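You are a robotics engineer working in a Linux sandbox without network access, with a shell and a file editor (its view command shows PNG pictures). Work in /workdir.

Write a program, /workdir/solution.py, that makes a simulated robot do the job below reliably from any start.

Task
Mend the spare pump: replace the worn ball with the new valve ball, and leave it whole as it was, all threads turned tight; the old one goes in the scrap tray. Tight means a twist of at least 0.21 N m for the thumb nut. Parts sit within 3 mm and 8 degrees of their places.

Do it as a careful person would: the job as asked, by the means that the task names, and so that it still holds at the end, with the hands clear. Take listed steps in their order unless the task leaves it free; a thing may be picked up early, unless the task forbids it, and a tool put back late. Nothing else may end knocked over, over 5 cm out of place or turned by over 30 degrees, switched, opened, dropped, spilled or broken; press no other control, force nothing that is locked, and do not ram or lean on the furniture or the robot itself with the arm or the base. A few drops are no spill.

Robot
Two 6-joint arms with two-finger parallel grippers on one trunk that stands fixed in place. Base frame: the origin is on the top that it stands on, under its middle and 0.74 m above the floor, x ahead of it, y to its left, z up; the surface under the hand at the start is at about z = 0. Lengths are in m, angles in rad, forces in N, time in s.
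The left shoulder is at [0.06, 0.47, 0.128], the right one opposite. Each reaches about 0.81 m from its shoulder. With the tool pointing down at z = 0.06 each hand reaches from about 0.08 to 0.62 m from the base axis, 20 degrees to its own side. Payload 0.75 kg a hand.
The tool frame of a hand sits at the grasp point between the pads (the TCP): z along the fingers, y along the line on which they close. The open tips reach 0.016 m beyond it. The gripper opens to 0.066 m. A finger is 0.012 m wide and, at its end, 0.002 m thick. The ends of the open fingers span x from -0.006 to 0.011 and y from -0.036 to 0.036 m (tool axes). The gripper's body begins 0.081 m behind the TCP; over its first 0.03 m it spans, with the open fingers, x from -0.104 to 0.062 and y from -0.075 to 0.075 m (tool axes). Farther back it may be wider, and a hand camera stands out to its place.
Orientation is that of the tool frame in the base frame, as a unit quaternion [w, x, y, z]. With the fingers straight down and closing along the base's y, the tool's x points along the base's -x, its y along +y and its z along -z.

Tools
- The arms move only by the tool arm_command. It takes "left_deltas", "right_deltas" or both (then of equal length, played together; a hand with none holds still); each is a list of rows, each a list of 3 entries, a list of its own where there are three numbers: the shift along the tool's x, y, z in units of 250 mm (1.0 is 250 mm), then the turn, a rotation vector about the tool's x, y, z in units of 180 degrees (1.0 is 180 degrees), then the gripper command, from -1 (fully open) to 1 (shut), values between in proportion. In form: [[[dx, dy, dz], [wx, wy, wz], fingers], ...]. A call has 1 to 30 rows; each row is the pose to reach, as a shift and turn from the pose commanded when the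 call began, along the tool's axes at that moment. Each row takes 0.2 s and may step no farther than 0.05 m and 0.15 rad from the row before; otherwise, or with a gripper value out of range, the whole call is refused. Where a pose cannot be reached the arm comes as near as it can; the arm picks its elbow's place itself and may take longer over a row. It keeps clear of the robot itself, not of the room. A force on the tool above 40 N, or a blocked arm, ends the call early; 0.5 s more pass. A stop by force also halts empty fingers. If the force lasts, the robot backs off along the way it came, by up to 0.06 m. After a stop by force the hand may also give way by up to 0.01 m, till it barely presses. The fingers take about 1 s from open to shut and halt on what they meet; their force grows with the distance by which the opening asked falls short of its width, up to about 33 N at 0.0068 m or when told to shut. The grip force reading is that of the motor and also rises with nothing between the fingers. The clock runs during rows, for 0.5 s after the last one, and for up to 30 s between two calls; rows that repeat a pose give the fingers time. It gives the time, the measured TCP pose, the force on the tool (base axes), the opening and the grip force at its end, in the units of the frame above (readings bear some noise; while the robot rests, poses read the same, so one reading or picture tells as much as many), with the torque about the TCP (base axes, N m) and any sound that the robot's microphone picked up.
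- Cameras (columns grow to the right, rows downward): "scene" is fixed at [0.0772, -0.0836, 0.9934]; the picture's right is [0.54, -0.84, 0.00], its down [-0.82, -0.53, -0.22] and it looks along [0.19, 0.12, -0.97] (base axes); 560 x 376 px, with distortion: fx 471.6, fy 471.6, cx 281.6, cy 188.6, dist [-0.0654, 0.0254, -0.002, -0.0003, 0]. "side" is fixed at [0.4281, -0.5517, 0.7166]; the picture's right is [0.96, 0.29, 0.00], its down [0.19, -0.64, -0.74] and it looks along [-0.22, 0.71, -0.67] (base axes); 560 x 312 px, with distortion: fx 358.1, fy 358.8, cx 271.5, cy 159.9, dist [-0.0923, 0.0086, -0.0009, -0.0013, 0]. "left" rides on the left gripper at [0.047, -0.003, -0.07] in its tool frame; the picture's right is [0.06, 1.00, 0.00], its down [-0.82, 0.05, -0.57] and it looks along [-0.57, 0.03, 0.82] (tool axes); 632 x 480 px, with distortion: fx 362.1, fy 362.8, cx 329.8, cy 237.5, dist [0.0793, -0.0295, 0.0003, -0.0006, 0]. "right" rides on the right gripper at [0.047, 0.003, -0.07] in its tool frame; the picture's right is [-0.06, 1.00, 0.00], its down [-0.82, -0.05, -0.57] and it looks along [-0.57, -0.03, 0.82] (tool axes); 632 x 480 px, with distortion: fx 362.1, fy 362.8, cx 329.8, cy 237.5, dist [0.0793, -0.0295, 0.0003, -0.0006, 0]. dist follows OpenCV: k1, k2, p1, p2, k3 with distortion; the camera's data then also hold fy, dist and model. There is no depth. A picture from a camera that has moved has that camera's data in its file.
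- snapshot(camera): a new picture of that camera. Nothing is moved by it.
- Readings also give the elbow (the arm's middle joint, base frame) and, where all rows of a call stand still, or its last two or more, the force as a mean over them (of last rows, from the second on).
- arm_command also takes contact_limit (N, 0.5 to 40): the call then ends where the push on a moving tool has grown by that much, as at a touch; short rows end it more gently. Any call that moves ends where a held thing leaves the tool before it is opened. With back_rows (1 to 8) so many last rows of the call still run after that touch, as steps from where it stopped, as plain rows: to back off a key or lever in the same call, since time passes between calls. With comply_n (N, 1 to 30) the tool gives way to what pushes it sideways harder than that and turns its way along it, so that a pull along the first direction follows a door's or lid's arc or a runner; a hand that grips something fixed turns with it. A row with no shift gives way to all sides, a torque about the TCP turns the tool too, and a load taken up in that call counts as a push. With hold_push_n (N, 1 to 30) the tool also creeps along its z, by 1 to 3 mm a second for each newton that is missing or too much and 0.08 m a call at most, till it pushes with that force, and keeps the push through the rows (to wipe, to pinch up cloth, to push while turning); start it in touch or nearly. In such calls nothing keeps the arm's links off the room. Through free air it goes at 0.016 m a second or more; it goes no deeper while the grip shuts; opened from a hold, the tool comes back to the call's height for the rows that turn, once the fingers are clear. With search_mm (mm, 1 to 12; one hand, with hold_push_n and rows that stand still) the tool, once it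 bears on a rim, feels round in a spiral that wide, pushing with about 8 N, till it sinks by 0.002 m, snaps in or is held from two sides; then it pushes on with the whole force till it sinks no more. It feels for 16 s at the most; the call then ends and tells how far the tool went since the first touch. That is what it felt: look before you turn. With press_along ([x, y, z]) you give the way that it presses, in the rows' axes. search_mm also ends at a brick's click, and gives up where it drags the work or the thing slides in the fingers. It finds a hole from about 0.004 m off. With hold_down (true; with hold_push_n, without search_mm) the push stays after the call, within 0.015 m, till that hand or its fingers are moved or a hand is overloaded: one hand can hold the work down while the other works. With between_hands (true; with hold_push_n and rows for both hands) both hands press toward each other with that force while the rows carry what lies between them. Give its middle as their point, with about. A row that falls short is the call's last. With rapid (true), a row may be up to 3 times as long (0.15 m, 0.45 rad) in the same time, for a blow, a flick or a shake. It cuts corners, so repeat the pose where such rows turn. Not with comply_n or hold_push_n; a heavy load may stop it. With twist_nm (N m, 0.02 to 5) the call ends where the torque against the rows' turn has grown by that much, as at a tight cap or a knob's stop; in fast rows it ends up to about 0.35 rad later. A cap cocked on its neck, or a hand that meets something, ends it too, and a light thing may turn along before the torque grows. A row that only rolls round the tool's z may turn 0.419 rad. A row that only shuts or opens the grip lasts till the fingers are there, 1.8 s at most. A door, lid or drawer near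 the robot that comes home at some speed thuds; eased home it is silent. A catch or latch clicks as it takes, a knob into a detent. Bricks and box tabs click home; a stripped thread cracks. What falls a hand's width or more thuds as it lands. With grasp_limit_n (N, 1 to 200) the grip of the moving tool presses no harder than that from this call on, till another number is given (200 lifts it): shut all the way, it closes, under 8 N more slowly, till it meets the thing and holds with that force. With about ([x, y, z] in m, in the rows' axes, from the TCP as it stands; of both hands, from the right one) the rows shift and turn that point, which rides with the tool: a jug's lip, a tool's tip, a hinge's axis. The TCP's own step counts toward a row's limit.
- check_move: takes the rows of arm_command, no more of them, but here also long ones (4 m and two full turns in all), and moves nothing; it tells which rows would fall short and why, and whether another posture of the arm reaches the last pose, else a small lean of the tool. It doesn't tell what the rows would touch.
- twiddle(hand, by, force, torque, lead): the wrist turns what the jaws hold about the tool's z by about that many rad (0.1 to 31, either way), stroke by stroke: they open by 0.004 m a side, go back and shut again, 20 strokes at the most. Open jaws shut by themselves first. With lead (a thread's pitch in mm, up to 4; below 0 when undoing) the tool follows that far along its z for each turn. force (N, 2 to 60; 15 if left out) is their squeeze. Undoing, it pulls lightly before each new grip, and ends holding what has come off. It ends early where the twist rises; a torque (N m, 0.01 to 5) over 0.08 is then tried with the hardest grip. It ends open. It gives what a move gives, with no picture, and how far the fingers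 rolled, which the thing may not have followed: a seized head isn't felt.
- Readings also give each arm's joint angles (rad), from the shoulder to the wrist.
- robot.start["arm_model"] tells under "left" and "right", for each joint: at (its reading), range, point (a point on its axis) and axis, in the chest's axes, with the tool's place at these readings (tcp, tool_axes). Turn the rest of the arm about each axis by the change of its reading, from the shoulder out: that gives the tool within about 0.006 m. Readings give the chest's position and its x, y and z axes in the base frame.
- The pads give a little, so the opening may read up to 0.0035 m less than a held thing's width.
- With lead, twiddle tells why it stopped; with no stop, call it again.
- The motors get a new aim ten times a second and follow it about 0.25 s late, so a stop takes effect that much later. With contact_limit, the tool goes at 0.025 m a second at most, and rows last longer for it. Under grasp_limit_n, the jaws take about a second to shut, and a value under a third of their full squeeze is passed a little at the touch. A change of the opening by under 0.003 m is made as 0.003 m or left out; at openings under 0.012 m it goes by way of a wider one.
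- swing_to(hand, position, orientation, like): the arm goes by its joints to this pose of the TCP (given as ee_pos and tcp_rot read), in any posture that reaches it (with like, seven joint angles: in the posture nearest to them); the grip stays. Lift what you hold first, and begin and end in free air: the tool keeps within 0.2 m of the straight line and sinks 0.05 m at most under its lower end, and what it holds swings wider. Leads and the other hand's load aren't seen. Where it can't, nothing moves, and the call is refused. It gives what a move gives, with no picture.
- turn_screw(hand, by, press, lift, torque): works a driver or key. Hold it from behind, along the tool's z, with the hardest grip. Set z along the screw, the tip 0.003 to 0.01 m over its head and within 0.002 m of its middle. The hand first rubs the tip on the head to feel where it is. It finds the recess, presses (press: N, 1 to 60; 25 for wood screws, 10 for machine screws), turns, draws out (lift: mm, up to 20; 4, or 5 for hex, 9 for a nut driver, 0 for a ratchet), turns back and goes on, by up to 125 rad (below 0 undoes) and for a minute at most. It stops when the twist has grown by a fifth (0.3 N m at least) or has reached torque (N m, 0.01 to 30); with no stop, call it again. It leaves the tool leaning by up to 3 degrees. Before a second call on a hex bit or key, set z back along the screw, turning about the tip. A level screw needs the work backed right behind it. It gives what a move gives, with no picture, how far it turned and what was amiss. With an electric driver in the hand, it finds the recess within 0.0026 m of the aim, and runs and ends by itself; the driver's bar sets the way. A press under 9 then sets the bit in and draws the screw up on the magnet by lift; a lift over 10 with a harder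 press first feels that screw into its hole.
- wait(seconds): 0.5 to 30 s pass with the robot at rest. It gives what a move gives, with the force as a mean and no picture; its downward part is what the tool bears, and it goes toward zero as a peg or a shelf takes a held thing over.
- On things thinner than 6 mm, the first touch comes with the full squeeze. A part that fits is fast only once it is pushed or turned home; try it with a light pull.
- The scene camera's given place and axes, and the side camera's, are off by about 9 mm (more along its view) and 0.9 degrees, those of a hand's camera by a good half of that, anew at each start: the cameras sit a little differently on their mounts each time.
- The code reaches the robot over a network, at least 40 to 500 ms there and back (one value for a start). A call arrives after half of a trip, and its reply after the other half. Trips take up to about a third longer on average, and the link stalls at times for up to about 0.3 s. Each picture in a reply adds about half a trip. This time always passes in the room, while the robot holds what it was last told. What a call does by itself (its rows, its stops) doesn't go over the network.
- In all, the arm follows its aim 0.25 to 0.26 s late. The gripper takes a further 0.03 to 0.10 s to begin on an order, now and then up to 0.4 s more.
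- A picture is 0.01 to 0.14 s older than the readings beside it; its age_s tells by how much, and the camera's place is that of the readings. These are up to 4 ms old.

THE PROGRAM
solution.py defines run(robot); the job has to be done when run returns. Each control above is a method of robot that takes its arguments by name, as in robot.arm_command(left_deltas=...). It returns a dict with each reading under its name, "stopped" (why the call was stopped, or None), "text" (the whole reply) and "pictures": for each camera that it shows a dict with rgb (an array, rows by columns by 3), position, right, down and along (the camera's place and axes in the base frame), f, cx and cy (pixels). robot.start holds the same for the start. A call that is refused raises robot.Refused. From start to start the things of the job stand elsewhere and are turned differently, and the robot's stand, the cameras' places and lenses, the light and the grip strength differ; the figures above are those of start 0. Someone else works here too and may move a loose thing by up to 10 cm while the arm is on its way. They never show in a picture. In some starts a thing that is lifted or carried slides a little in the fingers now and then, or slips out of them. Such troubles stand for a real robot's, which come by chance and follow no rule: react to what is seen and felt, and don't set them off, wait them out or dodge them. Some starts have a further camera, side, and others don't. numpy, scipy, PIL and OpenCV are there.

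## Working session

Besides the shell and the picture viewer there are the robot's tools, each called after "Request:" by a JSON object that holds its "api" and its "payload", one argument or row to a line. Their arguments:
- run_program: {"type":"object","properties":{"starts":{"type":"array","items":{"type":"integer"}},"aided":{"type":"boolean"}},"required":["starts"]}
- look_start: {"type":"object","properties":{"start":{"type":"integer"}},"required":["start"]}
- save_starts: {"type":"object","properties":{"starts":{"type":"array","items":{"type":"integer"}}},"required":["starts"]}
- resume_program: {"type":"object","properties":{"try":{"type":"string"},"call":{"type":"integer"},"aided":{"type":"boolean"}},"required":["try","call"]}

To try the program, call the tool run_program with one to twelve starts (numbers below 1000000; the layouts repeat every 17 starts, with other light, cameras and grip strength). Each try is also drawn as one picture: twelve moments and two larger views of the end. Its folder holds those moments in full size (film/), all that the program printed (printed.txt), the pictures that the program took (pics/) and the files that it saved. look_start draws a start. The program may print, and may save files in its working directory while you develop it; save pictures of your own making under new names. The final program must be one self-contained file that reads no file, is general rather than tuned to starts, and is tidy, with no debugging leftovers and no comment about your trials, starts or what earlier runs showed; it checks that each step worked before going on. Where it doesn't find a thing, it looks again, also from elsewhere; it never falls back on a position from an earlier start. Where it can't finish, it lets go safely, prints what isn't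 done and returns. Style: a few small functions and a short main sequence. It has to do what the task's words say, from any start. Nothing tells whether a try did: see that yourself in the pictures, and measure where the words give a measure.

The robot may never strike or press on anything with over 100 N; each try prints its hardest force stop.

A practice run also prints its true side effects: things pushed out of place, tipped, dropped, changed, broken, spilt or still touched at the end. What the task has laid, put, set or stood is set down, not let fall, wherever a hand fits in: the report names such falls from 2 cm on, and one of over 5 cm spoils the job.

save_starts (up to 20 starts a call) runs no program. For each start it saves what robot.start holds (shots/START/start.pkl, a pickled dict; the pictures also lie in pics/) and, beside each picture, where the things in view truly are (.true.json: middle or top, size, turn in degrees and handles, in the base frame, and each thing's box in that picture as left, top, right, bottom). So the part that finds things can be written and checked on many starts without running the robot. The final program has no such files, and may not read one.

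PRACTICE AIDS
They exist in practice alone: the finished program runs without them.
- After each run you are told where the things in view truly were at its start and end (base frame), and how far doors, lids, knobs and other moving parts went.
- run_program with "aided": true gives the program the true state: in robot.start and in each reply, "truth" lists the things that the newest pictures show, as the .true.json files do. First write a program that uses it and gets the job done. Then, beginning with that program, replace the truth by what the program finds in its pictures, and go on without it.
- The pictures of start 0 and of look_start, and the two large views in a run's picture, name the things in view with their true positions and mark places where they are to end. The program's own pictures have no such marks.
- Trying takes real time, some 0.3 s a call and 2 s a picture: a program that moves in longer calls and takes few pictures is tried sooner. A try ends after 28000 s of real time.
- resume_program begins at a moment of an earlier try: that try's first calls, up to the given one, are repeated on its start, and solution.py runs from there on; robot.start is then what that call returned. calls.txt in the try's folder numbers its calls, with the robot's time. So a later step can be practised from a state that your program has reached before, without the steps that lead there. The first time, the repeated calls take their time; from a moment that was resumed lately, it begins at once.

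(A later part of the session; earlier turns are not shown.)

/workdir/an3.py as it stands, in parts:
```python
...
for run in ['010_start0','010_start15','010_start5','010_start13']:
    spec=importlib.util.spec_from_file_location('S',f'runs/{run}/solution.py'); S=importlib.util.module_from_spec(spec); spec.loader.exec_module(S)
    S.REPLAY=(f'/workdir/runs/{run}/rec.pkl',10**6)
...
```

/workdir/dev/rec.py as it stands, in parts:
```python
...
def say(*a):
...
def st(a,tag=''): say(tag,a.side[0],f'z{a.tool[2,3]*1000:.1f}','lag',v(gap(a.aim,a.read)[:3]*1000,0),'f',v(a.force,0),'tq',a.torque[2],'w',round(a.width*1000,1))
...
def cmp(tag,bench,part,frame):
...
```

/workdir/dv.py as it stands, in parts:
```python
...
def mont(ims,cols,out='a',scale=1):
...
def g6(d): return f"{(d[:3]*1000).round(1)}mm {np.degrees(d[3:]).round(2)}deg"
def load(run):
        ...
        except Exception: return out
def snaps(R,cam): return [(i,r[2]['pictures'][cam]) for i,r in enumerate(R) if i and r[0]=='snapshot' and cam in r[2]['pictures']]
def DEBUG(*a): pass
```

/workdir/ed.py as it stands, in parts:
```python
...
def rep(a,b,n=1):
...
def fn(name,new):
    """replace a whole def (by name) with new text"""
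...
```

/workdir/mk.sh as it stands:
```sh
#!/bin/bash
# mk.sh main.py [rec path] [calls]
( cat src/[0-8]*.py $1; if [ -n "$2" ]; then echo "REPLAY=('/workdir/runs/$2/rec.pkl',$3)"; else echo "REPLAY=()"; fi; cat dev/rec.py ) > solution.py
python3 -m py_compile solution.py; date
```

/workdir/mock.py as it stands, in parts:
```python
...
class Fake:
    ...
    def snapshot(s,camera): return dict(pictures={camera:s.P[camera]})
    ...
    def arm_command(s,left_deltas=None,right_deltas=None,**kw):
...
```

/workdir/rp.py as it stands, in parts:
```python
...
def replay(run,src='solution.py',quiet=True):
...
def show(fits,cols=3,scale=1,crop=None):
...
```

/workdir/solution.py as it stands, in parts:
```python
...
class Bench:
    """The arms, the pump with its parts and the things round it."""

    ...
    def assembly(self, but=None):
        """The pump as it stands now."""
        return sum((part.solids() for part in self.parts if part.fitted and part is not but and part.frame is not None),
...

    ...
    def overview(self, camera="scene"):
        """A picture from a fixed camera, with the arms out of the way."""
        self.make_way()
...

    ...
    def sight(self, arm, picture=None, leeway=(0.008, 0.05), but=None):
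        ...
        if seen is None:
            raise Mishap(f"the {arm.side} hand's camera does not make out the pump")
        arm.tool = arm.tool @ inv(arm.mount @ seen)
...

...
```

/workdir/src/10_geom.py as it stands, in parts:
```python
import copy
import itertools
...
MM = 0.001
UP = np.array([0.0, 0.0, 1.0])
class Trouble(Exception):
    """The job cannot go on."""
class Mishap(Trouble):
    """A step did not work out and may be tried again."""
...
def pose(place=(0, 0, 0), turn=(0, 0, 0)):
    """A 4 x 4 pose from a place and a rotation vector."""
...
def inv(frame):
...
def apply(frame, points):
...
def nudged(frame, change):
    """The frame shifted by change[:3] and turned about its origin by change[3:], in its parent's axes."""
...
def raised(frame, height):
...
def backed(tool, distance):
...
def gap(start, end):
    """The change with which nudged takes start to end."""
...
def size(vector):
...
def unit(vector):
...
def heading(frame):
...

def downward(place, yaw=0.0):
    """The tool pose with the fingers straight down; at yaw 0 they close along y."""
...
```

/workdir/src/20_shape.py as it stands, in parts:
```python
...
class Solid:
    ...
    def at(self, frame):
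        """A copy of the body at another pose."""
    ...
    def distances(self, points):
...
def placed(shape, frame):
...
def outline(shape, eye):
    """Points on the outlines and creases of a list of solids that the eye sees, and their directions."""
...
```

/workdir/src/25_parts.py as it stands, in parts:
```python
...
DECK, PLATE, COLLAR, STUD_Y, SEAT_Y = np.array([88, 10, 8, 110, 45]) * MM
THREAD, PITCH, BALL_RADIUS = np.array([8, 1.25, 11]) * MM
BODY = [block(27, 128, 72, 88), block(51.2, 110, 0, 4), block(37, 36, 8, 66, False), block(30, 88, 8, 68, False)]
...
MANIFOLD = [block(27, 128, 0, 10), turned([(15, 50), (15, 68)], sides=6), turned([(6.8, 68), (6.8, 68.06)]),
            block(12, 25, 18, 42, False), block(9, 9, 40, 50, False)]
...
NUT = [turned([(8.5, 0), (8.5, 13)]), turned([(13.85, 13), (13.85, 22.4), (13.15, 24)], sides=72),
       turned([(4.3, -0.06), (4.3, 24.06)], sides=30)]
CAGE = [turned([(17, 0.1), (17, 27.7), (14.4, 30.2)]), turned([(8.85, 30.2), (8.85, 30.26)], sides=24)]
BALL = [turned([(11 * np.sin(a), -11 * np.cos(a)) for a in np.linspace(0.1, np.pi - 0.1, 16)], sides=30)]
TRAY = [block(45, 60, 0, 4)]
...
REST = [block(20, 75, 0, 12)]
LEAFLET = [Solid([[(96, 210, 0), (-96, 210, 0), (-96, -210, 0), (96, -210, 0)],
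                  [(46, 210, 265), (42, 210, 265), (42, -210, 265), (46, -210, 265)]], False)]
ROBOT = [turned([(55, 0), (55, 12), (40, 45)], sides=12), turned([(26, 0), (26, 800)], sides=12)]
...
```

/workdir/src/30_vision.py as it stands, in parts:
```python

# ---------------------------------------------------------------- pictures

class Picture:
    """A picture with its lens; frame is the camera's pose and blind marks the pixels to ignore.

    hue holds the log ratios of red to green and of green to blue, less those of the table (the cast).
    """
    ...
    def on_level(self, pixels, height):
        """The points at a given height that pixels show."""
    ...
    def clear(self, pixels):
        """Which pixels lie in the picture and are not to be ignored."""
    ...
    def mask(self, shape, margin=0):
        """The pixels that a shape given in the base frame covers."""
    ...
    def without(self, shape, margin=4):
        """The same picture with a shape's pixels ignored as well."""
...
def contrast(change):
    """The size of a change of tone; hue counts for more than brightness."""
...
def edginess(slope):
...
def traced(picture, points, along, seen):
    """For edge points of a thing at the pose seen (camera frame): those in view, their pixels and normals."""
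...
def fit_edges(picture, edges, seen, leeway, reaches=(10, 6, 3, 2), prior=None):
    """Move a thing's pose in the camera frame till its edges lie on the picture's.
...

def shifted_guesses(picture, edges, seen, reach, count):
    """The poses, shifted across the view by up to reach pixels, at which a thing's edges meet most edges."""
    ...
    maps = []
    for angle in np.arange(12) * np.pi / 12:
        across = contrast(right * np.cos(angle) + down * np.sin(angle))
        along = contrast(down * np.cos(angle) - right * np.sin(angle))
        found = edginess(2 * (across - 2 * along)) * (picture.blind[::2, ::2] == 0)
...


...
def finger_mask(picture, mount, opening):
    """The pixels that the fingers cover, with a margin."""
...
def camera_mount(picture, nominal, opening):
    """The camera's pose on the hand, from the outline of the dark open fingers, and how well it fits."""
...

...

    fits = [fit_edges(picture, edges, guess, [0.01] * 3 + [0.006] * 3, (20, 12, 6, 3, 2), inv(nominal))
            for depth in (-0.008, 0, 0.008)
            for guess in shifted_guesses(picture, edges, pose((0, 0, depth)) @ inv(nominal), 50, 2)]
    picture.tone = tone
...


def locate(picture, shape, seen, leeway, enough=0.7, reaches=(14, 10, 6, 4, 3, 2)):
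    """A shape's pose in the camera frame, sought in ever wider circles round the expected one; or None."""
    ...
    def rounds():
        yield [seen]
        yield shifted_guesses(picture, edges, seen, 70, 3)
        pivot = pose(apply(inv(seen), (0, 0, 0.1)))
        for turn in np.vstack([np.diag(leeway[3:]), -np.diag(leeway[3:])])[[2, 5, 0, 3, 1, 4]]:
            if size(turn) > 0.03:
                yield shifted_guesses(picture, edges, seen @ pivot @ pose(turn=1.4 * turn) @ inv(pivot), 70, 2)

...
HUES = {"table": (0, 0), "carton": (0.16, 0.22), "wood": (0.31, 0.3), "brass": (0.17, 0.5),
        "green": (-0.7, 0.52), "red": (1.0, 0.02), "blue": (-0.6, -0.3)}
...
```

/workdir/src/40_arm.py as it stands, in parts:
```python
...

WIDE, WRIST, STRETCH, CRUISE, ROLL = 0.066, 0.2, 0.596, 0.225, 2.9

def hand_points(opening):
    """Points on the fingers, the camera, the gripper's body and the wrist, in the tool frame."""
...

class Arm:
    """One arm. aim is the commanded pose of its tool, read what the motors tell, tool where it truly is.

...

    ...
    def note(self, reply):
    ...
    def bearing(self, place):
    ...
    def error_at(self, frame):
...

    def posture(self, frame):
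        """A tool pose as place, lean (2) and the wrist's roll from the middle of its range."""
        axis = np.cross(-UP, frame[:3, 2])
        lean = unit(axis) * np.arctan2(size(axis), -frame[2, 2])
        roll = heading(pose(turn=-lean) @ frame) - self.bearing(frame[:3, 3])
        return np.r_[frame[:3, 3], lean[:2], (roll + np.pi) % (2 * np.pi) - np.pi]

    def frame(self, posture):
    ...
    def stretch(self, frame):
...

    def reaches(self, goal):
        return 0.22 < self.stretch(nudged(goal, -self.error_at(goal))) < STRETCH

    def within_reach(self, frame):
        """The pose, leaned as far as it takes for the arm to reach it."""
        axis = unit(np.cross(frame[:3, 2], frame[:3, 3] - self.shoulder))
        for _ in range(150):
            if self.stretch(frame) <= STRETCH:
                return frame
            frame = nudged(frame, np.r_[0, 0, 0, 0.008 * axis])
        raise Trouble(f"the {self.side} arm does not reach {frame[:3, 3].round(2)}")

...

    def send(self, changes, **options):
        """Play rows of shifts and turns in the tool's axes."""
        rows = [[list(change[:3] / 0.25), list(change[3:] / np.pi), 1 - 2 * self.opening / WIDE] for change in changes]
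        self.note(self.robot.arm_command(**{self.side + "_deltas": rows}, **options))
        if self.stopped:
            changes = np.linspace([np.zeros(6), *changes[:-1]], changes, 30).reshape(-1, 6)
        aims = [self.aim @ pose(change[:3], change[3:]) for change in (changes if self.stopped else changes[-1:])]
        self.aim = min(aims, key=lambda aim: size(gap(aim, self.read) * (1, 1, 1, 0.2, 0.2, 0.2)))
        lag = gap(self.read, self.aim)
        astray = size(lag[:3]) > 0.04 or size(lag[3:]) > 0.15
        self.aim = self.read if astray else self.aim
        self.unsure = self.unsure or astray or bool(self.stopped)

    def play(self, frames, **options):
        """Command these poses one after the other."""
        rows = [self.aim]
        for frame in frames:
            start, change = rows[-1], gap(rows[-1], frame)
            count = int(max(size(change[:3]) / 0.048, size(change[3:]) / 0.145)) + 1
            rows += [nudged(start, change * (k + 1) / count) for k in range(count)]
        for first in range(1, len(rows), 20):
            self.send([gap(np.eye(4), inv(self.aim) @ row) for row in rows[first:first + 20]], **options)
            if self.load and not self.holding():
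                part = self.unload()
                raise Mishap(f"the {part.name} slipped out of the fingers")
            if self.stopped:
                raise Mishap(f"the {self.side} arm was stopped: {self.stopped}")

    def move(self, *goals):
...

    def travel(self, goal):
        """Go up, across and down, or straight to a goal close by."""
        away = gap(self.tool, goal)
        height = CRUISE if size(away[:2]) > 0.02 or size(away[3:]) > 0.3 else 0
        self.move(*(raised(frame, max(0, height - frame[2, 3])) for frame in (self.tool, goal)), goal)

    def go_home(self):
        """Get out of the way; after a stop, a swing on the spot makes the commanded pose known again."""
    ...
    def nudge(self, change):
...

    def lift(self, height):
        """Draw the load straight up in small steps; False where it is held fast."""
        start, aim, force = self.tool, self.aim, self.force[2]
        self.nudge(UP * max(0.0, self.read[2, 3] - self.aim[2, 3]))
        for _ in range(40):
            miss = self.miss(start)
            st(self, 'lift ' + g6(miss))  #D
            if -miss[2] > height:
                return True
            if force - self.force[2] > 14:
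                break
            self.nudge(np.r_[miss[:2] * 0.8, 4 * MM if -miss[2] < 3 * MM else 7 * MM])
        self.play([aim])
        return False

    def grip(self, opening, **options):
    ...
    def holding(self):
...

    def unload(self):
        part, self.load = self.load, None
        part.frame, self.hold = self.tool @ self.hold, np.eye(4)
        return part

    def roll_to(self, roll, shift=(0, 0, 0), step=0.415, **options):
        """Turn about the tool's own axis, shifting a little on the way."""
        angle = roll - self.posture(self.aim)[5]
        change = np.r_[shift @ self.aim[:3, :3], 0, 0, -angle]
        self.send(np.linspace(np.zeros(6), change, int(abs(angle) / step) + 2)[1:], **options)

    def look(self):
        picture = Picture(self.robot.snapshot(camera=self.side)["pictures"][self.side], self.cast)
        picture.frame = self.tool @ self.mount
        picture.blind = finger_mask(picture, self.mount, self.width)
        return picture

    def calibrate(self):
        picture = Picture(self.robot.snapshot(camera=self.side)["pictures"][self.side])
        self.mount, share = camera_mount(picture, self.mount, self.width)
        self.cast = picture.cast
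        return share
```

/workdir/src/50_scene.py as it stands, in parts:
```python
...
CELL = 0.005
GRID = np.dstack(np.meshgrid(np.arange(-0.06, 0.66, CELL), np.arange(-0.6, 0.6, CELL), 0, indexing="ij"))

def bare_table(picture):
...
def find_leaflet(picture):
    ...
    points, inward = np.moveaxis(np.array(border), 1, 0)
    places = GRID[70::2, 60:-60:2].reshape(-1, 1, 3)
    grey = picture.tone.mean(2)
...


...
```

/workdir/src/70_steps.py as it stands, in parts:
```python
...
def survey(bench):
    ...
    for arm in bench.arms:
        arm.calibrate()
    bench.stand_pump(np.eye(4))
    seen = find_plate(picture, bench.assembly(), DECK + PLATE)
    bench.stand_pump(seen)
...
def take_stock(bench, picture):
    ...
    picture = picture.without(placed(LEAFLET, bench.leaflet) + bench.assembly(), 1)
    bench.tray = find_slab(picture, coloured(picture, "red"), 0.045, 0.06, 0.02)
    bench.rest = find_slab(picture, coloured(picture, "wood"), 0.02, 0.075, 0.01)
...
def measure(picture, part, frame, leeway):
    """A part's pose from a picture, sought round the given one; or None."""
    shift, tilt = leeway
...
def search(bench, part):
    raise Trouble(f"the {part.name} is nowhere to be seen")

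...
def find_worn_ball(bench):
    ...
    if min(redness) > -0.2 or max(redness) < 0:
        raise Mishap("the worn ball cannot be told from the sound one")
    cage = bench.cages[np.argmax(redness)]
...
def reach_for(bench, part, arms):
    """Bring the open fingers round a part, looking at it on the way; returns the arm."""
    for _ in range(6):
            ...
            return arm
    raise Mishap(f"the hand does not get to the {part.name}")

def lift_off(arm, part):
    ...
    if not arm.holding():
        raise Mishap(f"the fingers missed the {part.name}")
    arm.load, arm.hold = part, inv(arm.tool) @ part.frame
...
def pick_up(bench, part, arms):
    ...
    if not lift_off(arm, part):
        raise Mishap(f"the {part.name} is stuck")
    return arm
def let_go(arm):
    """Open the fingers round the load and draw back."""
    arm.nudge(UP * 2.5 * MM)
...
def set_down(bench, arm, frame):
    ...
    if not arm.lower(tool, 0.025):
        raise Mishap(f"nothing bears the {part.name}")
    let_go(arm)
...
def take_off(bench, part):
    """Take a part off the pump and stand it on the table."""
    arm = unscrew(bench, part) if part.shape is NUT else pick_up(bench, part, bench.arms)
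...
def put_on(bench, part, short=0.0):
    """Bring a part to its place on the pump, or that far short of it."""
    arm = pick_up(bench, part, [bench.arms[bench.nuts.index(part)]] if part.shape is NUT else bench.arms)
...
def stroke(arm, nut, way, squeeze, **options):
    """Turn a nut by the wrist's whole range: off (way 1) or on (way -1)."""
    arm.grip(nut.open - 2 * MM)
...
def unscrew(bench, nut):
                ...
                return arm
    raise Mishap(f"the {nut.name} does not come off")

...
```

```bash
cd /workdir; for r in runs/011*; do echo $r; grep -E "RAMP|crack|sound|heard" $r/log.txt | cut -c1-420; done
```

```text
runs/011_start0
#21 29.5 RAMP free on -0.02/-10 0.01/-28 0.02/-38 0.01/-56 0.05/-69
#26 34.8 RAMP free off 0.01/7 0.00/21 -0.03/38 0.00/52 0.01/66
#41 50.5 RAMP loosen -0.12/6 -0.11/17 -0.10/31 -0.13/48 -0.05/66 -0.06/78 -0.08/98 -0.07/108 -0.07/131 -0.09/144 -0.04/158 -0.05/173 -0.05/188 -0.01/202
#65 75.5 RAMP tighten 0.04/-1 0.07/-13 0.06/-25 0.04/-45 0.01/-56 0.00/-75 0.00/-85 0.12/-102 0.07/-112 0.11/-134 0.08/-142 0.11/-159 0.14/-176 0.13/-188 0.15/-205 0.11/-221 0.17/-235 0.17/-249 0.22/-262 0.25/-272 0.27/-289 0.20/-299 0.22/-314 0.27/-328
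#75 85.8 RAMP loosen 0.09/-4 -0.08/-3 -0.14/0 -0.18/20 -0.18/34 -0.16/51 -0.18/64 -0.12/79 -0.14/95 -0.13/111
#105 116.7 RAMP tighten more 0.14/-10 0.20/-48 0.24/-85 0.27/-121 0.32/-160 0.39/-193 0.39/-232 0.45/-263 0.49/-305 0.54/-342 0.52/-386 0.53/-418 0.53/-466 0.52/-503 0.45/-552 0.38/-598 0.35/-640 0.24/-686 0.24/-729 0.27/-770 0.37/-802 0.35/-843 0.07/-907 0.39/-923 0.58/-945 0.19/-1016 0.14/-1060 0.07/-1102 0.11/-1141 0.24/-1176
#125 138.3 RAMP loosen -0.17/0 -0.28/35 -0.30/75 -0.51/101 -0.60/131 -0.36/189 -0.24/238 -0.19/281 -0.23/318 -0.25/350 -0.31/386 -0.28/427 -0.32/463 -0.31/509 -0.34/549 -0.37/581 -0.37/622 -0.39/664 -0.38/701 -0.44/740
runs/011_start13
#21 20.4 RAMP free on 0.04/-6 0.03/-26 0.00/-43 0.03/-57 -0.03/-73
#26 24.4 RAMP free off -0.06/5 -0.04/25 -0.05/36 -0.04/49 -0.04/66
#41 36.1 RAMP loosen -0.12/10 -0.07/20 -0.13/39 -0.13/56 -0.12/63 -0.11/82 -0.06/104 -0.08/113 -0.03/133 -0.06/140 -0.03/163 -0.06/172 -0.03/188 -0.05/207
#65 54.3 RAMP tighten 0.02/-1 0.06/-17 0.04/-29 0.05/-43 0.06/-55 0.05/-77 0.06/-89 0.10/-103 0.09/-117 0.11/-132 0.08/-144 0.11/-167 0.14/-175 0.17/-194 0.12/-198 0.15/-220 0.14/-231 0.19/-242 0.19/-263 0.24/-270 0.23/-288 0.28/-301 0.28/-315 0.26/-330
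#75 62.3 RAMP loosen 0.11/-3 -0.04/-3 -0.18/6 -0.23/10 -0.21/26 -0.25/41 -0.12/64 -0.19/75 -0.14/100 -0.18/110
#105 85.9 RAMP tighten more 0.18/-12 0.23/-46 0.27/-84 0.28/-116 0.32/-156 0.33/-191 0.37/-235 0.42/-267 0.43/-309 0.42/-354 0.37/-391 0.29/-439 0.27/-484 0.21/-531 0.21/-572 0.28/-613 0.25/-650 0.32/-680 0.27/-733 0.39/-767 0.48/-796 0.55/-831 0.62/-873 0.37/-930 -0.01/-998 0.03/-1029 0.09/-1065 0.14/-1113 0.22/-1142 0.48/-1171
#125 103.9 RAMP loosen -0.06/0 -0.36/15 -0.33/59 -0.26/104 -0.24/135 -0.34/171 -0.17/228 -0.16/264 -0.23/297 -0.25/342 -0.17/381 -0.06/415 -0.15/445 -0.02/495 -0.01/524 -0.07/563 -0.11/601 -0.06/638 -0.09/680 -0.14/715
runs/011_start15
#21 21.2 RAMP free on -0.04/-20 -0.01/-29 0.03/-47 0.01/-64 0.04/-77
#26 25.1 RAMP free off 0.02/12 -0.01/27 -0.03/36 0.00/56 -0.02/73
#41 37.2 RAMP loosen -0.15/4 -0.14/14 -0.11/34 -0.11/47 -0.08/69 -0.06/80 -0.05/102 0.00/117 -0.06/129 -0.06/138 -0.09/162 -0.03/173 -0.08/188 -0.04/201
#65 55.8 RAMP tighten 0.05/-2 0.04/-13 0.06/-28 0.05/-47 0.06/-56 0.07/-74 0.08/-86 0.09/-102 0.06/-114 0.14/-132 0.07/-147 0.11/-157 0.12/-174 0.15/-190 0.16/-204 0.17/-221 0.17/-234 0.18/-247 0.21/-259 0.18/-274 0.24/-290 0.28/-300 0.24/-313 0.26/-328
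#75 63.8 RAMP loosen 0.10/0 -0.14/0 -0.19/3 -0.19/18 -0.19/38 -0.18/51 -0.18/67 -0.16/84 -0.14/100 -0.13/117
#105 87.8 RAMP tighten more 0.15/-17 0.18/-52 0.26/-89 0.28/-126 0.32/-162 0.34/-198 0.42/-243 0.39/-275 0.49/-314 0.44/-354 0.45/-396 0.42/-437 0.41/-481 0.19/-533 0.39/-559 0.30/-603 0.25/-649 0.30/-689 0.39/-718 0.47/-762 0.51/-798 0.34/-853 0.54/-880 0.57/-914 0.29/-974 0.02/-1043 0.06/-1073 0.13/-1109 0.23/-1147 0.24/-1185
#125 105.5 RAMP loosen -0.21/2 -0.37/27 -0.48/57 -0.38/105 -0.20/160 -0.21/200 -0.29/238 -0.28/269 -0.33/309 -0.31/352 -0.26/391 -0.36/431 -0.44/464 -0.42/508 -0.42/539 -0.49/581 -0.03/628 -0.04/663 -0.14/694 -0.15/728
runs/011_start5
#21 25.4 RAMP free on 0.01/-7 0.02/-21 0.00/-37 0.01/-54 0.03/-72
#26 29.8 RAMP free off 0.01/6 -0.04/23 -0.01/37 -0.01/52 -0.04/70
#41 43.6 RAMP loosen -0.14/4 -0.15/20 -0.07/33 -0.07/50 -0.08/63 -0.07/80 -0.11/93 -0.08/110 -0.04/128 -0.06/145 -0.05/158 -0.03/171 -0.04/188 -0.04/206
#65 64.8 RAMP tighten 0.01/0 0.07/-16 0.09/-25 0.06/-48 0.03/-64 0.06/-79 0.10/-90 0.09/-109 0.08/-116 0.11/-133 0.10/-153 0.12/-160 0.12/-176 0.13/-193 0.15/-209 0.14/-221 0.18/-237 0.17/-250 0.16/-263 0.18/-274 0.19/-290 0.26/-302 0.24/-321 0.29/-332
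#75 73.7 RAMP loosen 0.11/-4 -0.09/-4 -0.23/0 -0.24/11 -0.16/35 -0.22/43 -0.21/61 -0.21/79 -0.15/91 -0.15/111
#105 100.8 RAMP tighten more 0.14/-10 0.20/-44 0.24/-78 0.29/-116 0.33/-150 0.38/-195 0.38/-226 0.43/-265 0.53/-301 0.47/-347 0.48/-381 0.40/-432 0.42/-468 0.45/-510 0.38/-547 0.40/-595 0.30/-643 0.22/-683 0.28/-721 0.38/-759 0.37/-798 0.42/-836 0.31/-889 0.21/-935 0.22/-969 0.34/-997 0.50/-1031 0.27/-1088 0.24/-1135 0.23/-1181
#125 118.7 RAMP loosen -0.17/8 -0.21/39 -0.31/71 -0.38/110 -0.34/158 -0.54/177 -0.59/212 -0.50/256 -0.45/302 -0.42/348 -0.38/392 -0.23/448 -0.23/479 -0.26/525 -0.22/566 -0.16/608 -0.18/646 -0.11/695 -0.07/737 -0.11/778
```

```bash
cd /workdir && for r in 010_start0 010_start5 010_start13 010_start15; do grep -E "spot|held" runs/$r/log.txt | awk '{print $1,$4,$5}' | tr '\n' ';'; echo; done; cat > t10.py <<'E'
from dv import *
ims=[]
for a in sys.argv[1:]:
    r,ns=a.split(':'); R=load(r)
    for n in map(int,ns.split(',')):
        d=list(R[n][2]['pictures'].values())[0]
        im=np.asarray(d['rgb'])[...,::-1].copy(); cv2.putText(im,r+' '+str(n),(5,30),0,.8,(0,255,255),2); ims.append(im)
mont(ims,4 if len(ims)>6 else 3 if len(ims)>4 else 2,'a',.6 if len(ims)>6 else .75 if len(ims)>4 else 1)
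E
python3 - <<'E'
import json
for s in range(17):
    T={}
    for c in ('scene','side','left','right'):
        try:
            for t in json.load(open(f'/workdir/shots/{s}/pics/000_{c}.true.json'))['things']: T[t['name']]=t
        except FileNotFoundError: pass
    print(s,[(n,T[n]['centre'][:2],T[n]['yaw'] if n in('leaflet',) else '') for n in ('manifold','valve ball','scrap tray','leaflet') if n in T])
E
```

```text
#11 left nut;#13 left nut;#75 right nut;#77 right nut;#146 manifold [;#148 manifold [;#179 right cage;#181 right cage;#213 worn ball;#215 worn ball;#237 new ball;#239 new ball;#258 new ball;#260 new ball;#265 new ball;#277 new ball;#280 right cage;#282 right cage;#293 right cage;#295 right cage;#302 right cage;#323 right cage;#326 manifold [126.8;#328 manifold [126.7;#346 manifold [;#348 manifold [;#350 manifold [;#376 manifold [-0.4;#378 left nut;#380 left nut;#391 left nut;#393 left nut;#401 left nut;#411 left nut;#413 left nut;#415 left nut;#472 left nut;#476 right nut;#478 right nut;#491 right nut;#493 right nut;#503 right nut;#509 ['the right;#513 right nut;#515 right nut;#517 right nut;#573 right nut;
#11 left nut;#13 left nut;#77 right nut;#79 right nut;#145 manifold [;#147 manifold [-0.;#178 right cage;#180 right cage;#211 worn ball;#213 worn ball;#237 new ball;#239 new ball;#250 new ball;#252 new ball;#260 new ball;#269 new ball;#272 right cage;#274 right cage;#285 right cage;#287 right cage;#297 right cage;#315 right cage;#317 manifold [106.8;#319 manifold NOT;
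#11 left nut;#13 left nut;#78 right nut;#80 right nut;#148 manifold [;#150 manifold [;#179 right cage;#181 right cage;#206 worn ball;#208 worn ball;#232 new ball;#234 new ball;#256 new ball;#258 new ball;#260 new ball;#272 new ball;#275 right cage;#277 right cage;#288 right cage;#290 right cage;#297 right cage;#314 right cage;#316 manifold [-165.2;#318 manifold [-165.8;
#11 left nut;#13 left nut;#77 right nut;#79 right nut;#145 manifold [-0.;#147 manifold [-0.;#186 right cage;#188 right cage;#220 worn ball;#222 worn ball;#246 new ball;#248 new ball;#265 new ball;#267 new ball;#277 new ball;#288 new ball;#293 right cage;#295 right cage;#310 right cage;#312 right cage;#322 right cage;#339 right cage;#342 manifold [201.2;#344 manifold [201.2;#355 manifold [;#357 manifold [;#364 manifold [;#389 manifold [;#391 left nut;#393 left nut;#405 left nut;#407 left nut;#414 left nut;#424 left nut;#426 left nut;#428 left nut;#485 left nut;#490 right nut;#492 right nut;#504 right nut;#506 right nut;#516 right nut;#527 right nut;#529 right nut;#531 right nut;#587 right nut;
0 [('manifold', [0.285, 0.01], ''), ('valve ball', [0.373, 0.061], ''), ('scrap tray', [0.26, 0.187], ''), ('leaflet', [0.586, 0.027], -83.0)]
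1 [('manifold', [0.285, -0.04], ''), ('valve ball', [0.384, -0.111], ''), ('scrap tray', [0.372, 0.185], ''), ('leaflet', [0.595, -0.002], -83.0)]
2 [('manifold', [0.285, -0.04], ''), ('valve ball', [0.379, 0.056], ''), ('scrap tray', [0.321, 0.213], ''), ('leaflet', [0.551, -0.064], -97.0)]
3 [('manifold', [0.285, -0.04], ''), ('valve ball', [0.195, -0.158], ''), ('scrap tray', [0.32, 0.238], ''), ('leaflet', [0.603, -0.008], -86.0)]
4 [('manifold', [0.235, 0.01], ''), ('valve ball', [0.393, 0.041], ''), ('scrap tray', [0.293, 0.223], ''), ('leaflet', [0.536, 0.063], -90.0)]
5 [('manifold', [0.185, 0.06], ''), ('valve ball', [0.137, -0.198], ''), ('scrap tray', [0.313, 0.113], ''), ('leaflet', [0.517, 0.079], -94.0)]
6 [('manifold', [0.235, 0.01], ''), ('valve ball', [0.38, -0.078], ''), ('scrap tray', [0.324, 0.236], ''), ('leaflet', [0.53, 0.008], -94.0)]
7 [('manifold', [0.285, -0.04], ''), ('valve ball', [0.472, -0.304], ''), ('scrap tray', [0.282, 0.188], ''), ('leaflet', [0.575, -0.008], -96.0)]
8 [('manifold', [0.235, 0.01], ''), ('valve ball', [0.36, 0.009], ''), ('scrap tray', [0.271, 0.222], ''), ('leaflet', [0.541, -0.01], -79.0)]
9 [('manifold', [0.185, 0.06], ''), ('valve ball', [0.326, -0.143], ''), ('scrap tray', [0.325, 0.072], ''), ('leaflet', [0.515, 0.088], -89.0)]
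10 [('manifold', [0.285, -0.04], ''), ('valve ball', [0.447, -0.164], ''), ('scrap tray', [0.392, 0.197], ''), ('leaflet', [0.6, -0.042], -87.0)]
11 [('manifold', [0.285, -0.04], ''), ('valve ball', [0.175, -0.164], ''), ('scrap tray', [0.322, 0.16], ''), ('leaflet', [0.566, -0.029], -71.0)]
12 [('manifold', [0.185, -0.04], ''), ('valve ball', [0.29, -0.055], ''), ('scrap tray', [0.299, 0.252], ''), ('leaflet', [0.472, -0.097], -96.0)]
13 [('manifold', [0.235, 0.06], ''), ('valve ball', [0.09, -0.025], ''), ('scrap tray', [0.304, 0.279], ''), ('leaflet', [0.503, 0.088], -85.0)]
14 [('manifold', [0.185, -0.04], ''), ('valve ball', [0.298, -0.094], ''), ('scrap tray', [0.166, 0.222], ''), ('leaflet', [0.495, -0.077], -93.0)]
15 [('manifold', [0.135, 0.01], ''), ('valve ball', [0.274, 0.118], ''), ('scrap tray', [0.084, 0.193], ''), ('leaflet', [0.412, -0.002], -80.0)]
16 [('manifold', [0.185, -0.04], ''), ('valve ball', [0.267, -0.15], ''), ('scrap tray', [0.214, 0.192], ''), ('leaflet', [0.487, -0.096], -94.0)]
```

```bash
cd /workdir && python3 t10.py 010_start0:280,213,277,378 010_start5:272,317,319,237 010_start13:275,316 010_start15:293,391
```

```text
(no output)
```

View /workdir/view/a.jpg

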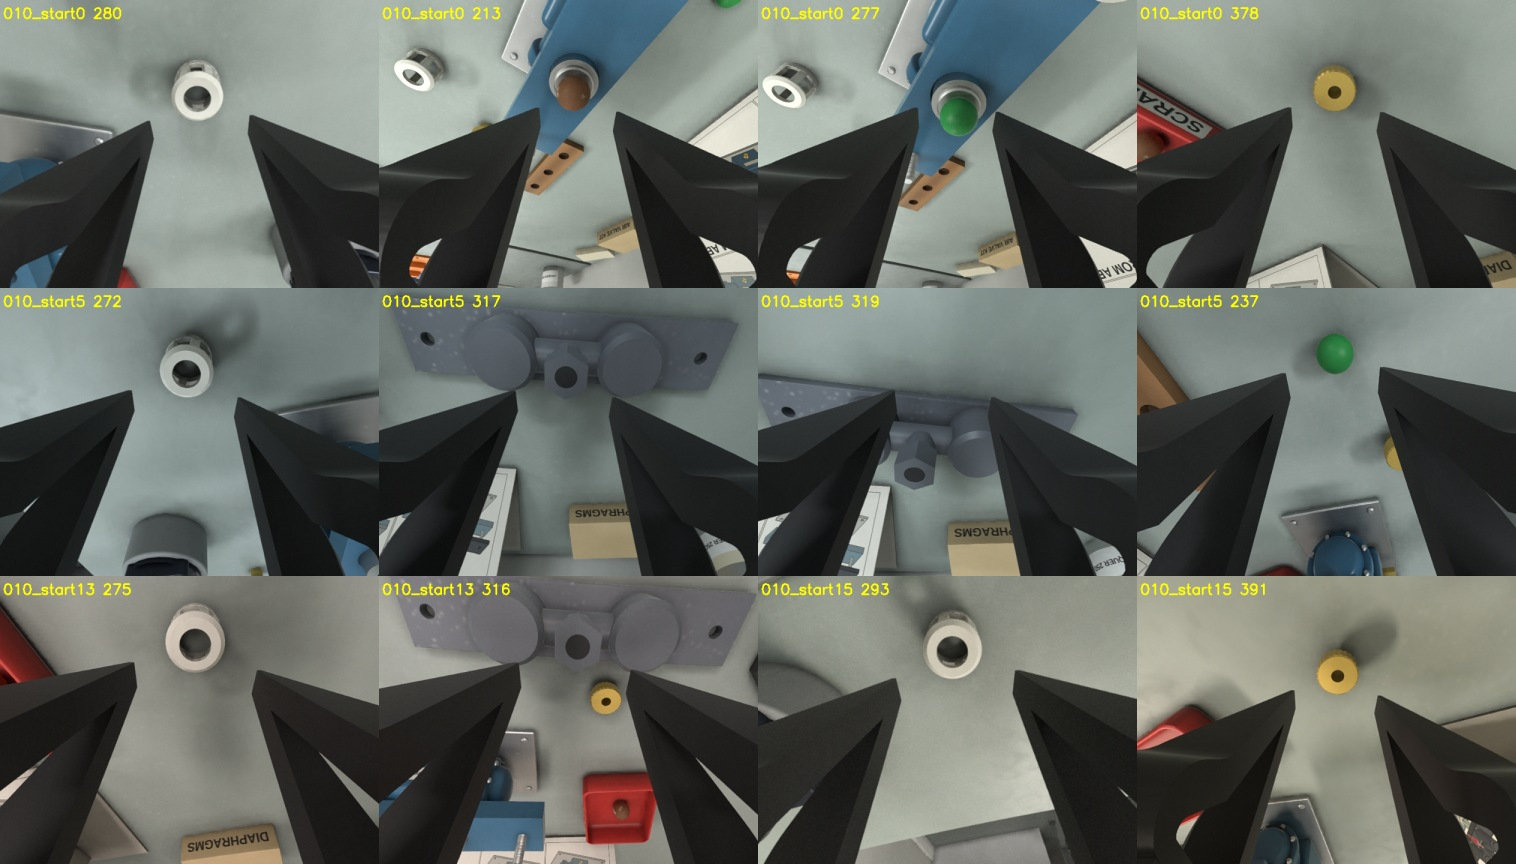

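```bash
cd /workdir && cat > t11.py <<'E'
from rp import *
fits=[]
for run,ns in (('010_start0',(213,215,range(216,232))),('010_start15',(222,range(223,240)))):
    S=replay(run,f'runs/{run}/solution.py')
    L=[f for f in S.fits if any(f[0]==n or (isinstance(n,range) and f[0] in n) for n in ns) and len(f[2])==1]
    fits+=L
    print([t for t in load(run)[ns[0]][2]['truth'] if 'worn' in t['name'] or 'cage' in t['name'] or 'seat' in t['name']])
show(fits[:6],3,1.6,(170,20,490,330))
E
python3 t11.py
```

```text
[{'name': 'valve seat', 'centre': [0.285, 0.055, 0.092], 'size': [0.034, 0.034, 0.016], 'yaw': -90.0, 'tilt': 0, 'foot_top_z': [0.084, 0.1]}, {'name': 'ball cage', 'centre': [0.285, 0.055, 0.111], 'size': [0.034, 0.034, 0.03], 'yaw': -90.0, 'tilt': 0, 'foot_top_z': [0.096, 0.126]}, {'name': 'valve seat', 'centre': [0.285, -0.035, 0.092], 'size': [0.034, 0.034, 0.016], 'yaw': -90.0, 'tilt': 0, 'foot_top_z': [0.084, 0.1]}, {'name': 'ball cage', 'centre': [0.172, -0.153, 0.015], 'size': [0.034, 0.034, 0.03], 'yaw': -46.0, 'tilt': 0, 'foot_top_z': [0.0, 0.03]}, {'name': 'worn ball', 'centre': [0.285, -0.035, 0.108], 'size': [0.022, 0.022, 0.022], 'yaw': -90.0, 'tilt': 0, 'foot_top_z': [0.097, 0.119]}]
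[{'name': 'valve seat', 'centre': [0.135, 0.055, 0.092], 'size': [0.034, 0.034, 0.016], 'yaw': -90.0, 'tilt': 0, 'foot_top_z': [0.084, 0.1]}, {'name': 'ball cage', 'centre': [0.135, 0.055, 0.111], 'size': [0.034, 0.034, 0.03], 'yaw': -90.0, 'tilt': 0, 'foot_top_z': [0.096, 0.126]}, {'name': 'valve seat', 'centre': [0.135, -0.035, 0.092], 'size': [0.034, 0.034, 0.016], 'yaw': -90.0, 'tilt': 0, 'foot_top_z': [0.084, 0.1]}, {'name': 'ball cage', 'centre': [0.02, -0.144, 0.015], 'size': [0.034, 0.034, 0.03], 'yaw': -1.0, 'tilt': 0, 'foot_top_z': [0.0, 0.03]}, {'name': 'worn ball', 'centre': [0.135, -0.035, 0.108], 'size': [0.022, 0.022, 0.022], 'yaw': -90.0, 'tilt': 0, 'foot_top_z': [0.097, 0.119]}]
```

View /workdir/view/a.jpg

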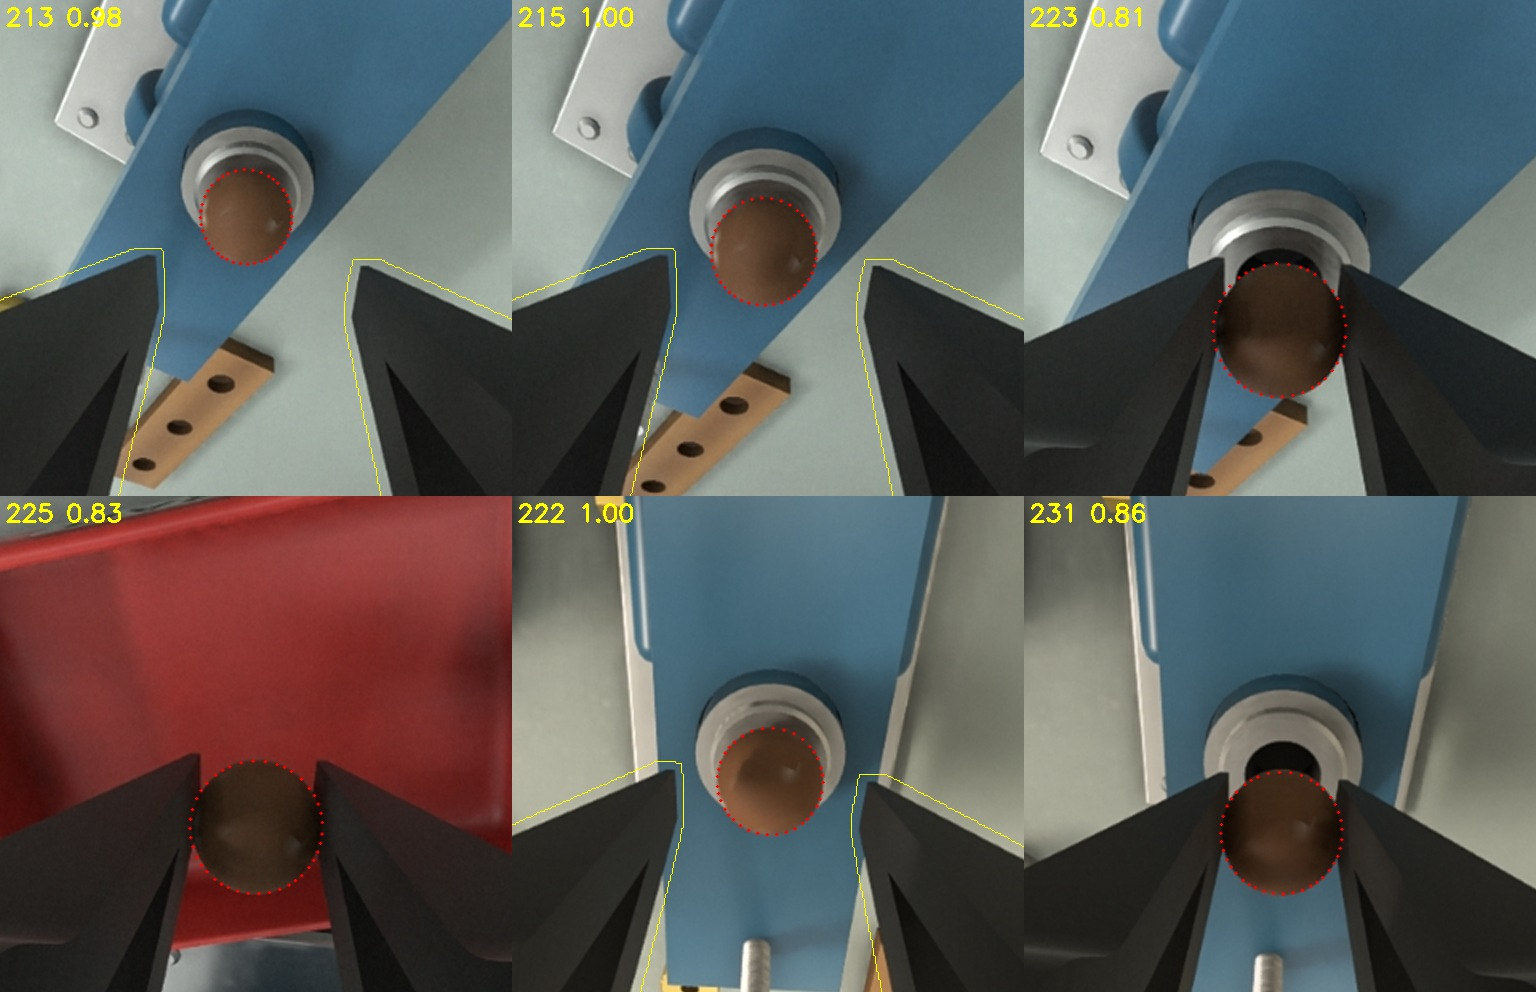

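```bash
cd /workdir && cp -r src src_v1 && python3 - <<'E'
from dv import load
R=load('010_start0'); r=R[213][2]; print([k for k in r if k!='truth'], r['stopped']); print(R[0]['pictures'].keys())
E
cat > p1.py <<'E'
from ed import *
rep('''def downward(place''','''def angle(one, other):
    return np.arctan2(size(np.cross(one, other)), np.dot(one, other))


def downward(place''')
rep("    for angle in np.arange(12) * np.pi / 12:\n        across = contrast(right * np.cos(angle) + down * np.sin(angle))\n        along = contrast(down * np.cos(angle) - right * np.sin(angle))",
    "    for slant in np.arange(12) * np.pi / 12:\n        across = contrast(right * np.cos(slant) + down * np.sin(slant))\n        along = contrast(down * np.cos(slant) - right * np.sin(slant))")
fn('coloured','''
def coloured(picture, colour):
    """The pixels that are slate grey, white, or nearer to the named hue than to any other."""
    grey = picture.rgb.mean(2)
    if colour == "slate":
        marked = (picture.hue[..., 1] < -0.04) & (picture.hue[..., 0] > -0.15) & (grey > 0.45 * np.median(grey))
    elif colour == "white":
        marked = cv2.GaussianBlur(grey, (0, 0), 1) > 1.08 * cv2.medianBlur(np.uint8(grey), 75)
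    else:
        nearest = np.argmin([size(picture.hue - np.float32(hue)) for hue in HUES.values()], 0)
        marked = nearest == list(HUES).index(colour)
    return marked & (picture.blind == 0)
''')
fn('patches','''
def patches(picture, colour, height, least, most):
    """The middles of the patches of a colour that lie at a height and whose area is in a range (cm2), largest first."""
    found = []
    for contour in cv2.findContours(coloured(picture, colour).astype(np.uint8), cv2.RETR_LIST, 1)[0]:
        rim = np.concatenate([contour + corner for corner in itertools.product((-0.5, 0.5), repeat=2)])
        points = picture.on_level(rim, height)[:, :2].astype(np.float32)
        area = cv2.contourArea(cv2.convexHull(points)) * 1e4
        if least < area < most and cv2.contourArea(contour, oriented=True) <= 0:
            found.append((area, cv2.minAreaRect(points)[0]))
    return [np.array([*middle, height]) for _, middle in sorted(found, reverse=True)]
''')
fn('find_plate','''
def find_tray(picture):
    return find_slab(picture, coloured(picture, "red"), 0.045, 0.06, 0.02)


def find_pump(picture):
    """The pose of the whole pump, from the manifold's plate with the nuts on it, or None."""
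    whole = BODY + placed(MANIFOLD, pose(UP * DECK))
    whole += [solid for y in (STUD_Y, -STUD_Y) for solid in placed(NUT, pose((0, y, DECK + PLATE)))]
    frame = find_slab(picture, coloured(picture, "slate") | coloured(picture, "brass"), 0.027, 0.128, DECK + PLATE)
    if frame is None:
        return None
    seen = locate(picture, whole, inv(picture.frame) @ frame, (0.01, 0.01, 0.01, 0.005, 0.005, 0.1), 0.6, (4, 3, 2, 2))
    return None if seen is None else picture.frame @ seen
''')
rep("np.arange(-0.6, 0.6, CELL)","np.arange(-0.7, 0.7, CELL)")
rep("GRID[70::2, 60:-60:2]","GRID[70::2, 80:-80:2]")
# ---- arm
rep("WIDE, WRIST, STRETCH, CRUISE, ROLL = 0.066, 0.2, 0.596, 0.225, 2.9","WIDE, WRIST, LINKS, STRETCH, CRUISE, ROLL = 0.066, 0.2, 0.606, 0.596, 0.225, 2.9")
fn('posture','''
    def posture(self, frame):
        """A tool pose as place, lean (2) and the wrist's roll from the middle of its range."""
        lean = lean_of(frame)
        roll = heading(pose(turn=-lean) @ frame) - self.bearing(frame[:3, 3])
        return np.r_[frame[:3, 3], lean[:2], (roll + np.pi) % (2 * np.pi) - np.pi]
''')
rep('''class Arm:''','''def lean_of(tool):
    """The turn that takes the fingers from straight down to their direction."""
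    return unit(np.cross(-UP, tool[:3, 2])) * angle(-UP, tool[:3, 2])


class Arm:''')
fn('reaches','''
    def reaches(self, goal):
        """Whether the arm is long enough for a tool pose, and the wrist's joints stay well within their ranges."""
        frame = nudged(goal, -self.error_at(goal))
        wrist = frame[:3, 3] - WRIST * frame[:3, 2] - self.shoulder
        if not 0.22 < size(wrist) < STRETCH or size(wrist[:2]) < 0.12:
            return False
        slope = np.arcsin(unit(wrist)[2]) - np.arccos(size(wrist) / LINKS)
        bend = slope - np.arctan2(frame[2, 2], frame[:2, 2] @ unit(wrist[:2]))
        return 0.3 < bend < 2.12 and abs(self.posture(frame)[5]) < 2.7 - size(lean_of(frame))
''')
fn('send','''
    def send(self, changes, **options):
        """Play rows of shifts and turns in the tool's axes."""
        rows = [[list(change[:3] / 0.25), list(change[3:] / np.pi), 1 - 2 * self.opening / WIDE] for change in changes]
        self.note(self.robot.arm_command(**{self.side + "_deltas": rows}, **options))
        self.aim = self.aim @ pose(changes[-1][:3], changes[-1][3:])
        lag = gap(self.read, self.aim)
        if self.stopped or "hold_push_n" in options or size(lag[:3]) > 0.05 or size(lag[3:]) > 0.15:
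            self.aim, self.unsure = self.read, True
        self.mind_load()

    def mind_load(self):
        """Keep track of the load; one that is gone has fallen somewhere along the last move."""
        if self.load and self.holding():
            self.load.frame = self.tool @ self.hold
        elif self.load:
            part = self.unload()
            part.frame, part.lost = pose((part.frame[:3, 3] + self.tool[:3, 3]) / 2, UP * heading(part.frame)), True
            raise Mishap(f"the {part.name} slipped out of the fingers")
''')
rep('''            if self.load and not self.holding():
                part = self.unload()
                raise Mishap(f"the {part.name} slipped out of the fingers")
''','')
fn('travel','''
    def travel(self, goal):
        """Go up, across and down, or straight to a goal close by."""
        away = gap(self.tool, goal)
        height = CRUISE + 0.4 * self.hold[2, 3] if size(away[:2]) > 0.02 or size(away[3:]) > 0.3 else 0
        self.move(*(raised(frame, max(0, height - frame[2, 3])) for frame in (self.tool, goal)), goal)
''')
fn('settle','''
    def settle(self, goal, across, upright, tries):
        """Work off what the joints' friction has left between the tool and the goal; give way to what is in the way."""
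        for _ in range(tries):
            miss = self.miss(goal)
            st(self, 'settle ' + g6(miss))  #D
            if self.force[2] > 9:
                miss[2] = 4 * MM
                goal = raised(goal, self.tool[2, 3] + MM - goal[2, 3])
            elif size(miss[:2]) < across and abs(miss[2]) < upright or size(self.force) > 18:
                break
            self.nudge(miss * (0.8, 0.8, 0.8 * (abs(miss[2]) > upright / 2), 0.3, 0.3, 0.8))
''')
fn('lower','''
    def lower(self, goal):
        """Sink to the goal in small steps; True where something bears the load before that."""
        free = self.force[2]
        for _ in range(40):
            miss, height = self.miss(goal), self.read[2, 3]
            if miss[2] > -1.5 * MM:
                break
            self.nudge(np.r_[miss[:2] * 0.7, -3 * MM, miss[3:] * 0.5])
            st(self, 'lower ' + g6(self.miss(goal)))  #D
            if height - self.read[2, 3] > 2 * MM:
                free = min(self.force[2], free + 1)
            if self.force[2] - max(free, 0) > 6:
                return True
        return False
''')
fn('lift','''
    def lift(self, height):
        """Draw the load straight up in small steps; False where it is held fast."""
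        start, aim = self.tool, self.aim
        for _ in range(40):
            miss = self.miss(start)
            st(self, 'lift ' + g6(miss))  #D
            if -miss[2] > height:
                return True
            if self.force[2] < -12.5 - self.load.weight:
                break
            self.nudge(np.r_[miss[:2] * 0.7, 4 * MM if -miss[2] < 3 * MM else 7 * MM])
        self.play([aim])
        return False
''')
fn('unload','''
    def unload(self):
        part, self.load, self.hold = self.load, None, np.eye(4)
        return part
''')
rep('''        angle = roll - self.posture(self.aim)[5]
        change = np.r_[shift @ self.aim[:3, :3], 0, 0, -angle]
        self.send(np.linspace(np.zeros(6), change, int(abs(angle) / step) + 2)[1:], **options)''','''        turn = roll - self.posture(self.aim)[5]
        change = np.r_[shift @ self.aim[:3, :3], 0, 0, -turn]
        self.send(np.linspace(np.zeros(6), change, int(abs(turn) / 0.415) + 2)[1:], **options)''')
rep("shift=(0, 0, 0), step=0.415, **options","shift=(0, 0, 0), **options")
fn('look','''
    def look(self):
        reply = self.robot.snapshot(camera=self.side)
        self.note(reply)
        self.mind_load()
        picture = Picture(reply["pictures"][self.side], self.cast)
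        picture.frame = self.tool @ self.mount
        picture.blind = finger_mask(picture, self.mount, self.width)
        return picture
''')
fn('calibrate','''
    def calibrate(self):
        """Learn how the camera sits on the hand, from the open fingers; against another background if need be."""
        for yaw in (0, -0.7, 0.7, -1.4):
            self.move(nudged(self.home, np.r_[0, 0, 0, UP * yaw * self.sign]))
            picture = Picture(self.robot.snapshot(camera=self.side)["pictures"][self.side])
            mount, share = camera_mount(picture, self.mount, self.width)
            say('mount', share)  #D
            if share > 0.65:
                self.mount, self.cast = mount, picture.cast
                return
        raise Trouble(f"the {self.side} hand's camera does not make out the fingers")
''')
E
python3 p1.py
cat > src/60_bench.py <<'E'


# ---------------------------------------------------------------- what the robot knows of the bench

LEANS = np.radians([0, 12, -12, 24, -24, 36, -36])
PAD = 9 * MM


class Part:
    """A loose part: place is where it belongs on the pump, frame where it is, unless it is lost.

    It is gripped waist above its origin; lifted by entry from its place, it is clear of its neighbours.
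    tilts are the angles at which it can come to rest.
    """

    def __init__(self, name, shape, colour, y, z, waist, width, entry, tilts=(), weight=0.0):
        self.name, self.shape, self.colour, self.weight = name, shape, colour, weight
        self.waist, self.width, self.entry = waist * MM, width * MM, entry * MM
        self.shut, self.open = self.width - 10 * MM, self.width + 14 * MM
        self.place, self.tilts = pose((0, y, z)), np.radians(tilts)
        self.frame, self.fitted, self.lost = self.place, True, shape is BALL

    def solids(self):
        return placed(self.shape, self.frame)

    def bottom(self, frame):
        return min(apply(frame, solid.corners)[:, 2].min() for solid in self.shape)

    def yaws(self, frame):
        """The turns about the upright that leave the part at this pose looking the same."""
        return np.radians(np.arange(-180, 180, 15 if self.shape is not MANIFOLD and abs(frame[2, 2]) > 0.97 else 180))

    def grasps(self):
        """Tool poses that have the part between the pads and clear what it rests on, each with a cost."""
        waist, floor, points = apply(self.frame, UP * self.waist), self.bottom(self.frame), hand_points(self.open)
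        for yaw, lean in itertools.product(self.yaws(self.frame), LEANS):
            tool = backed(downward(waist, heading(self.frame) + yaw) @ pose(turn=(0, lean, 0)), PAD)
            tool = raised(tool, max(0, floor + 2.5 * MM - apply(tool, points)[:, 2].min()))
            if self.shape is BALL:
                yield tool, 6 * abs(lean)
            elif not (lean and self.fitted):
                yield tool, 30 * angle(-tool[:3, 2], self.frame[:3, 2])

    def placings(self, frame, hold):
        """Tool poses that stand the part, held like that, at a pose or as near to upright as can be, with costs."""
        floor = self.bottom(frame)
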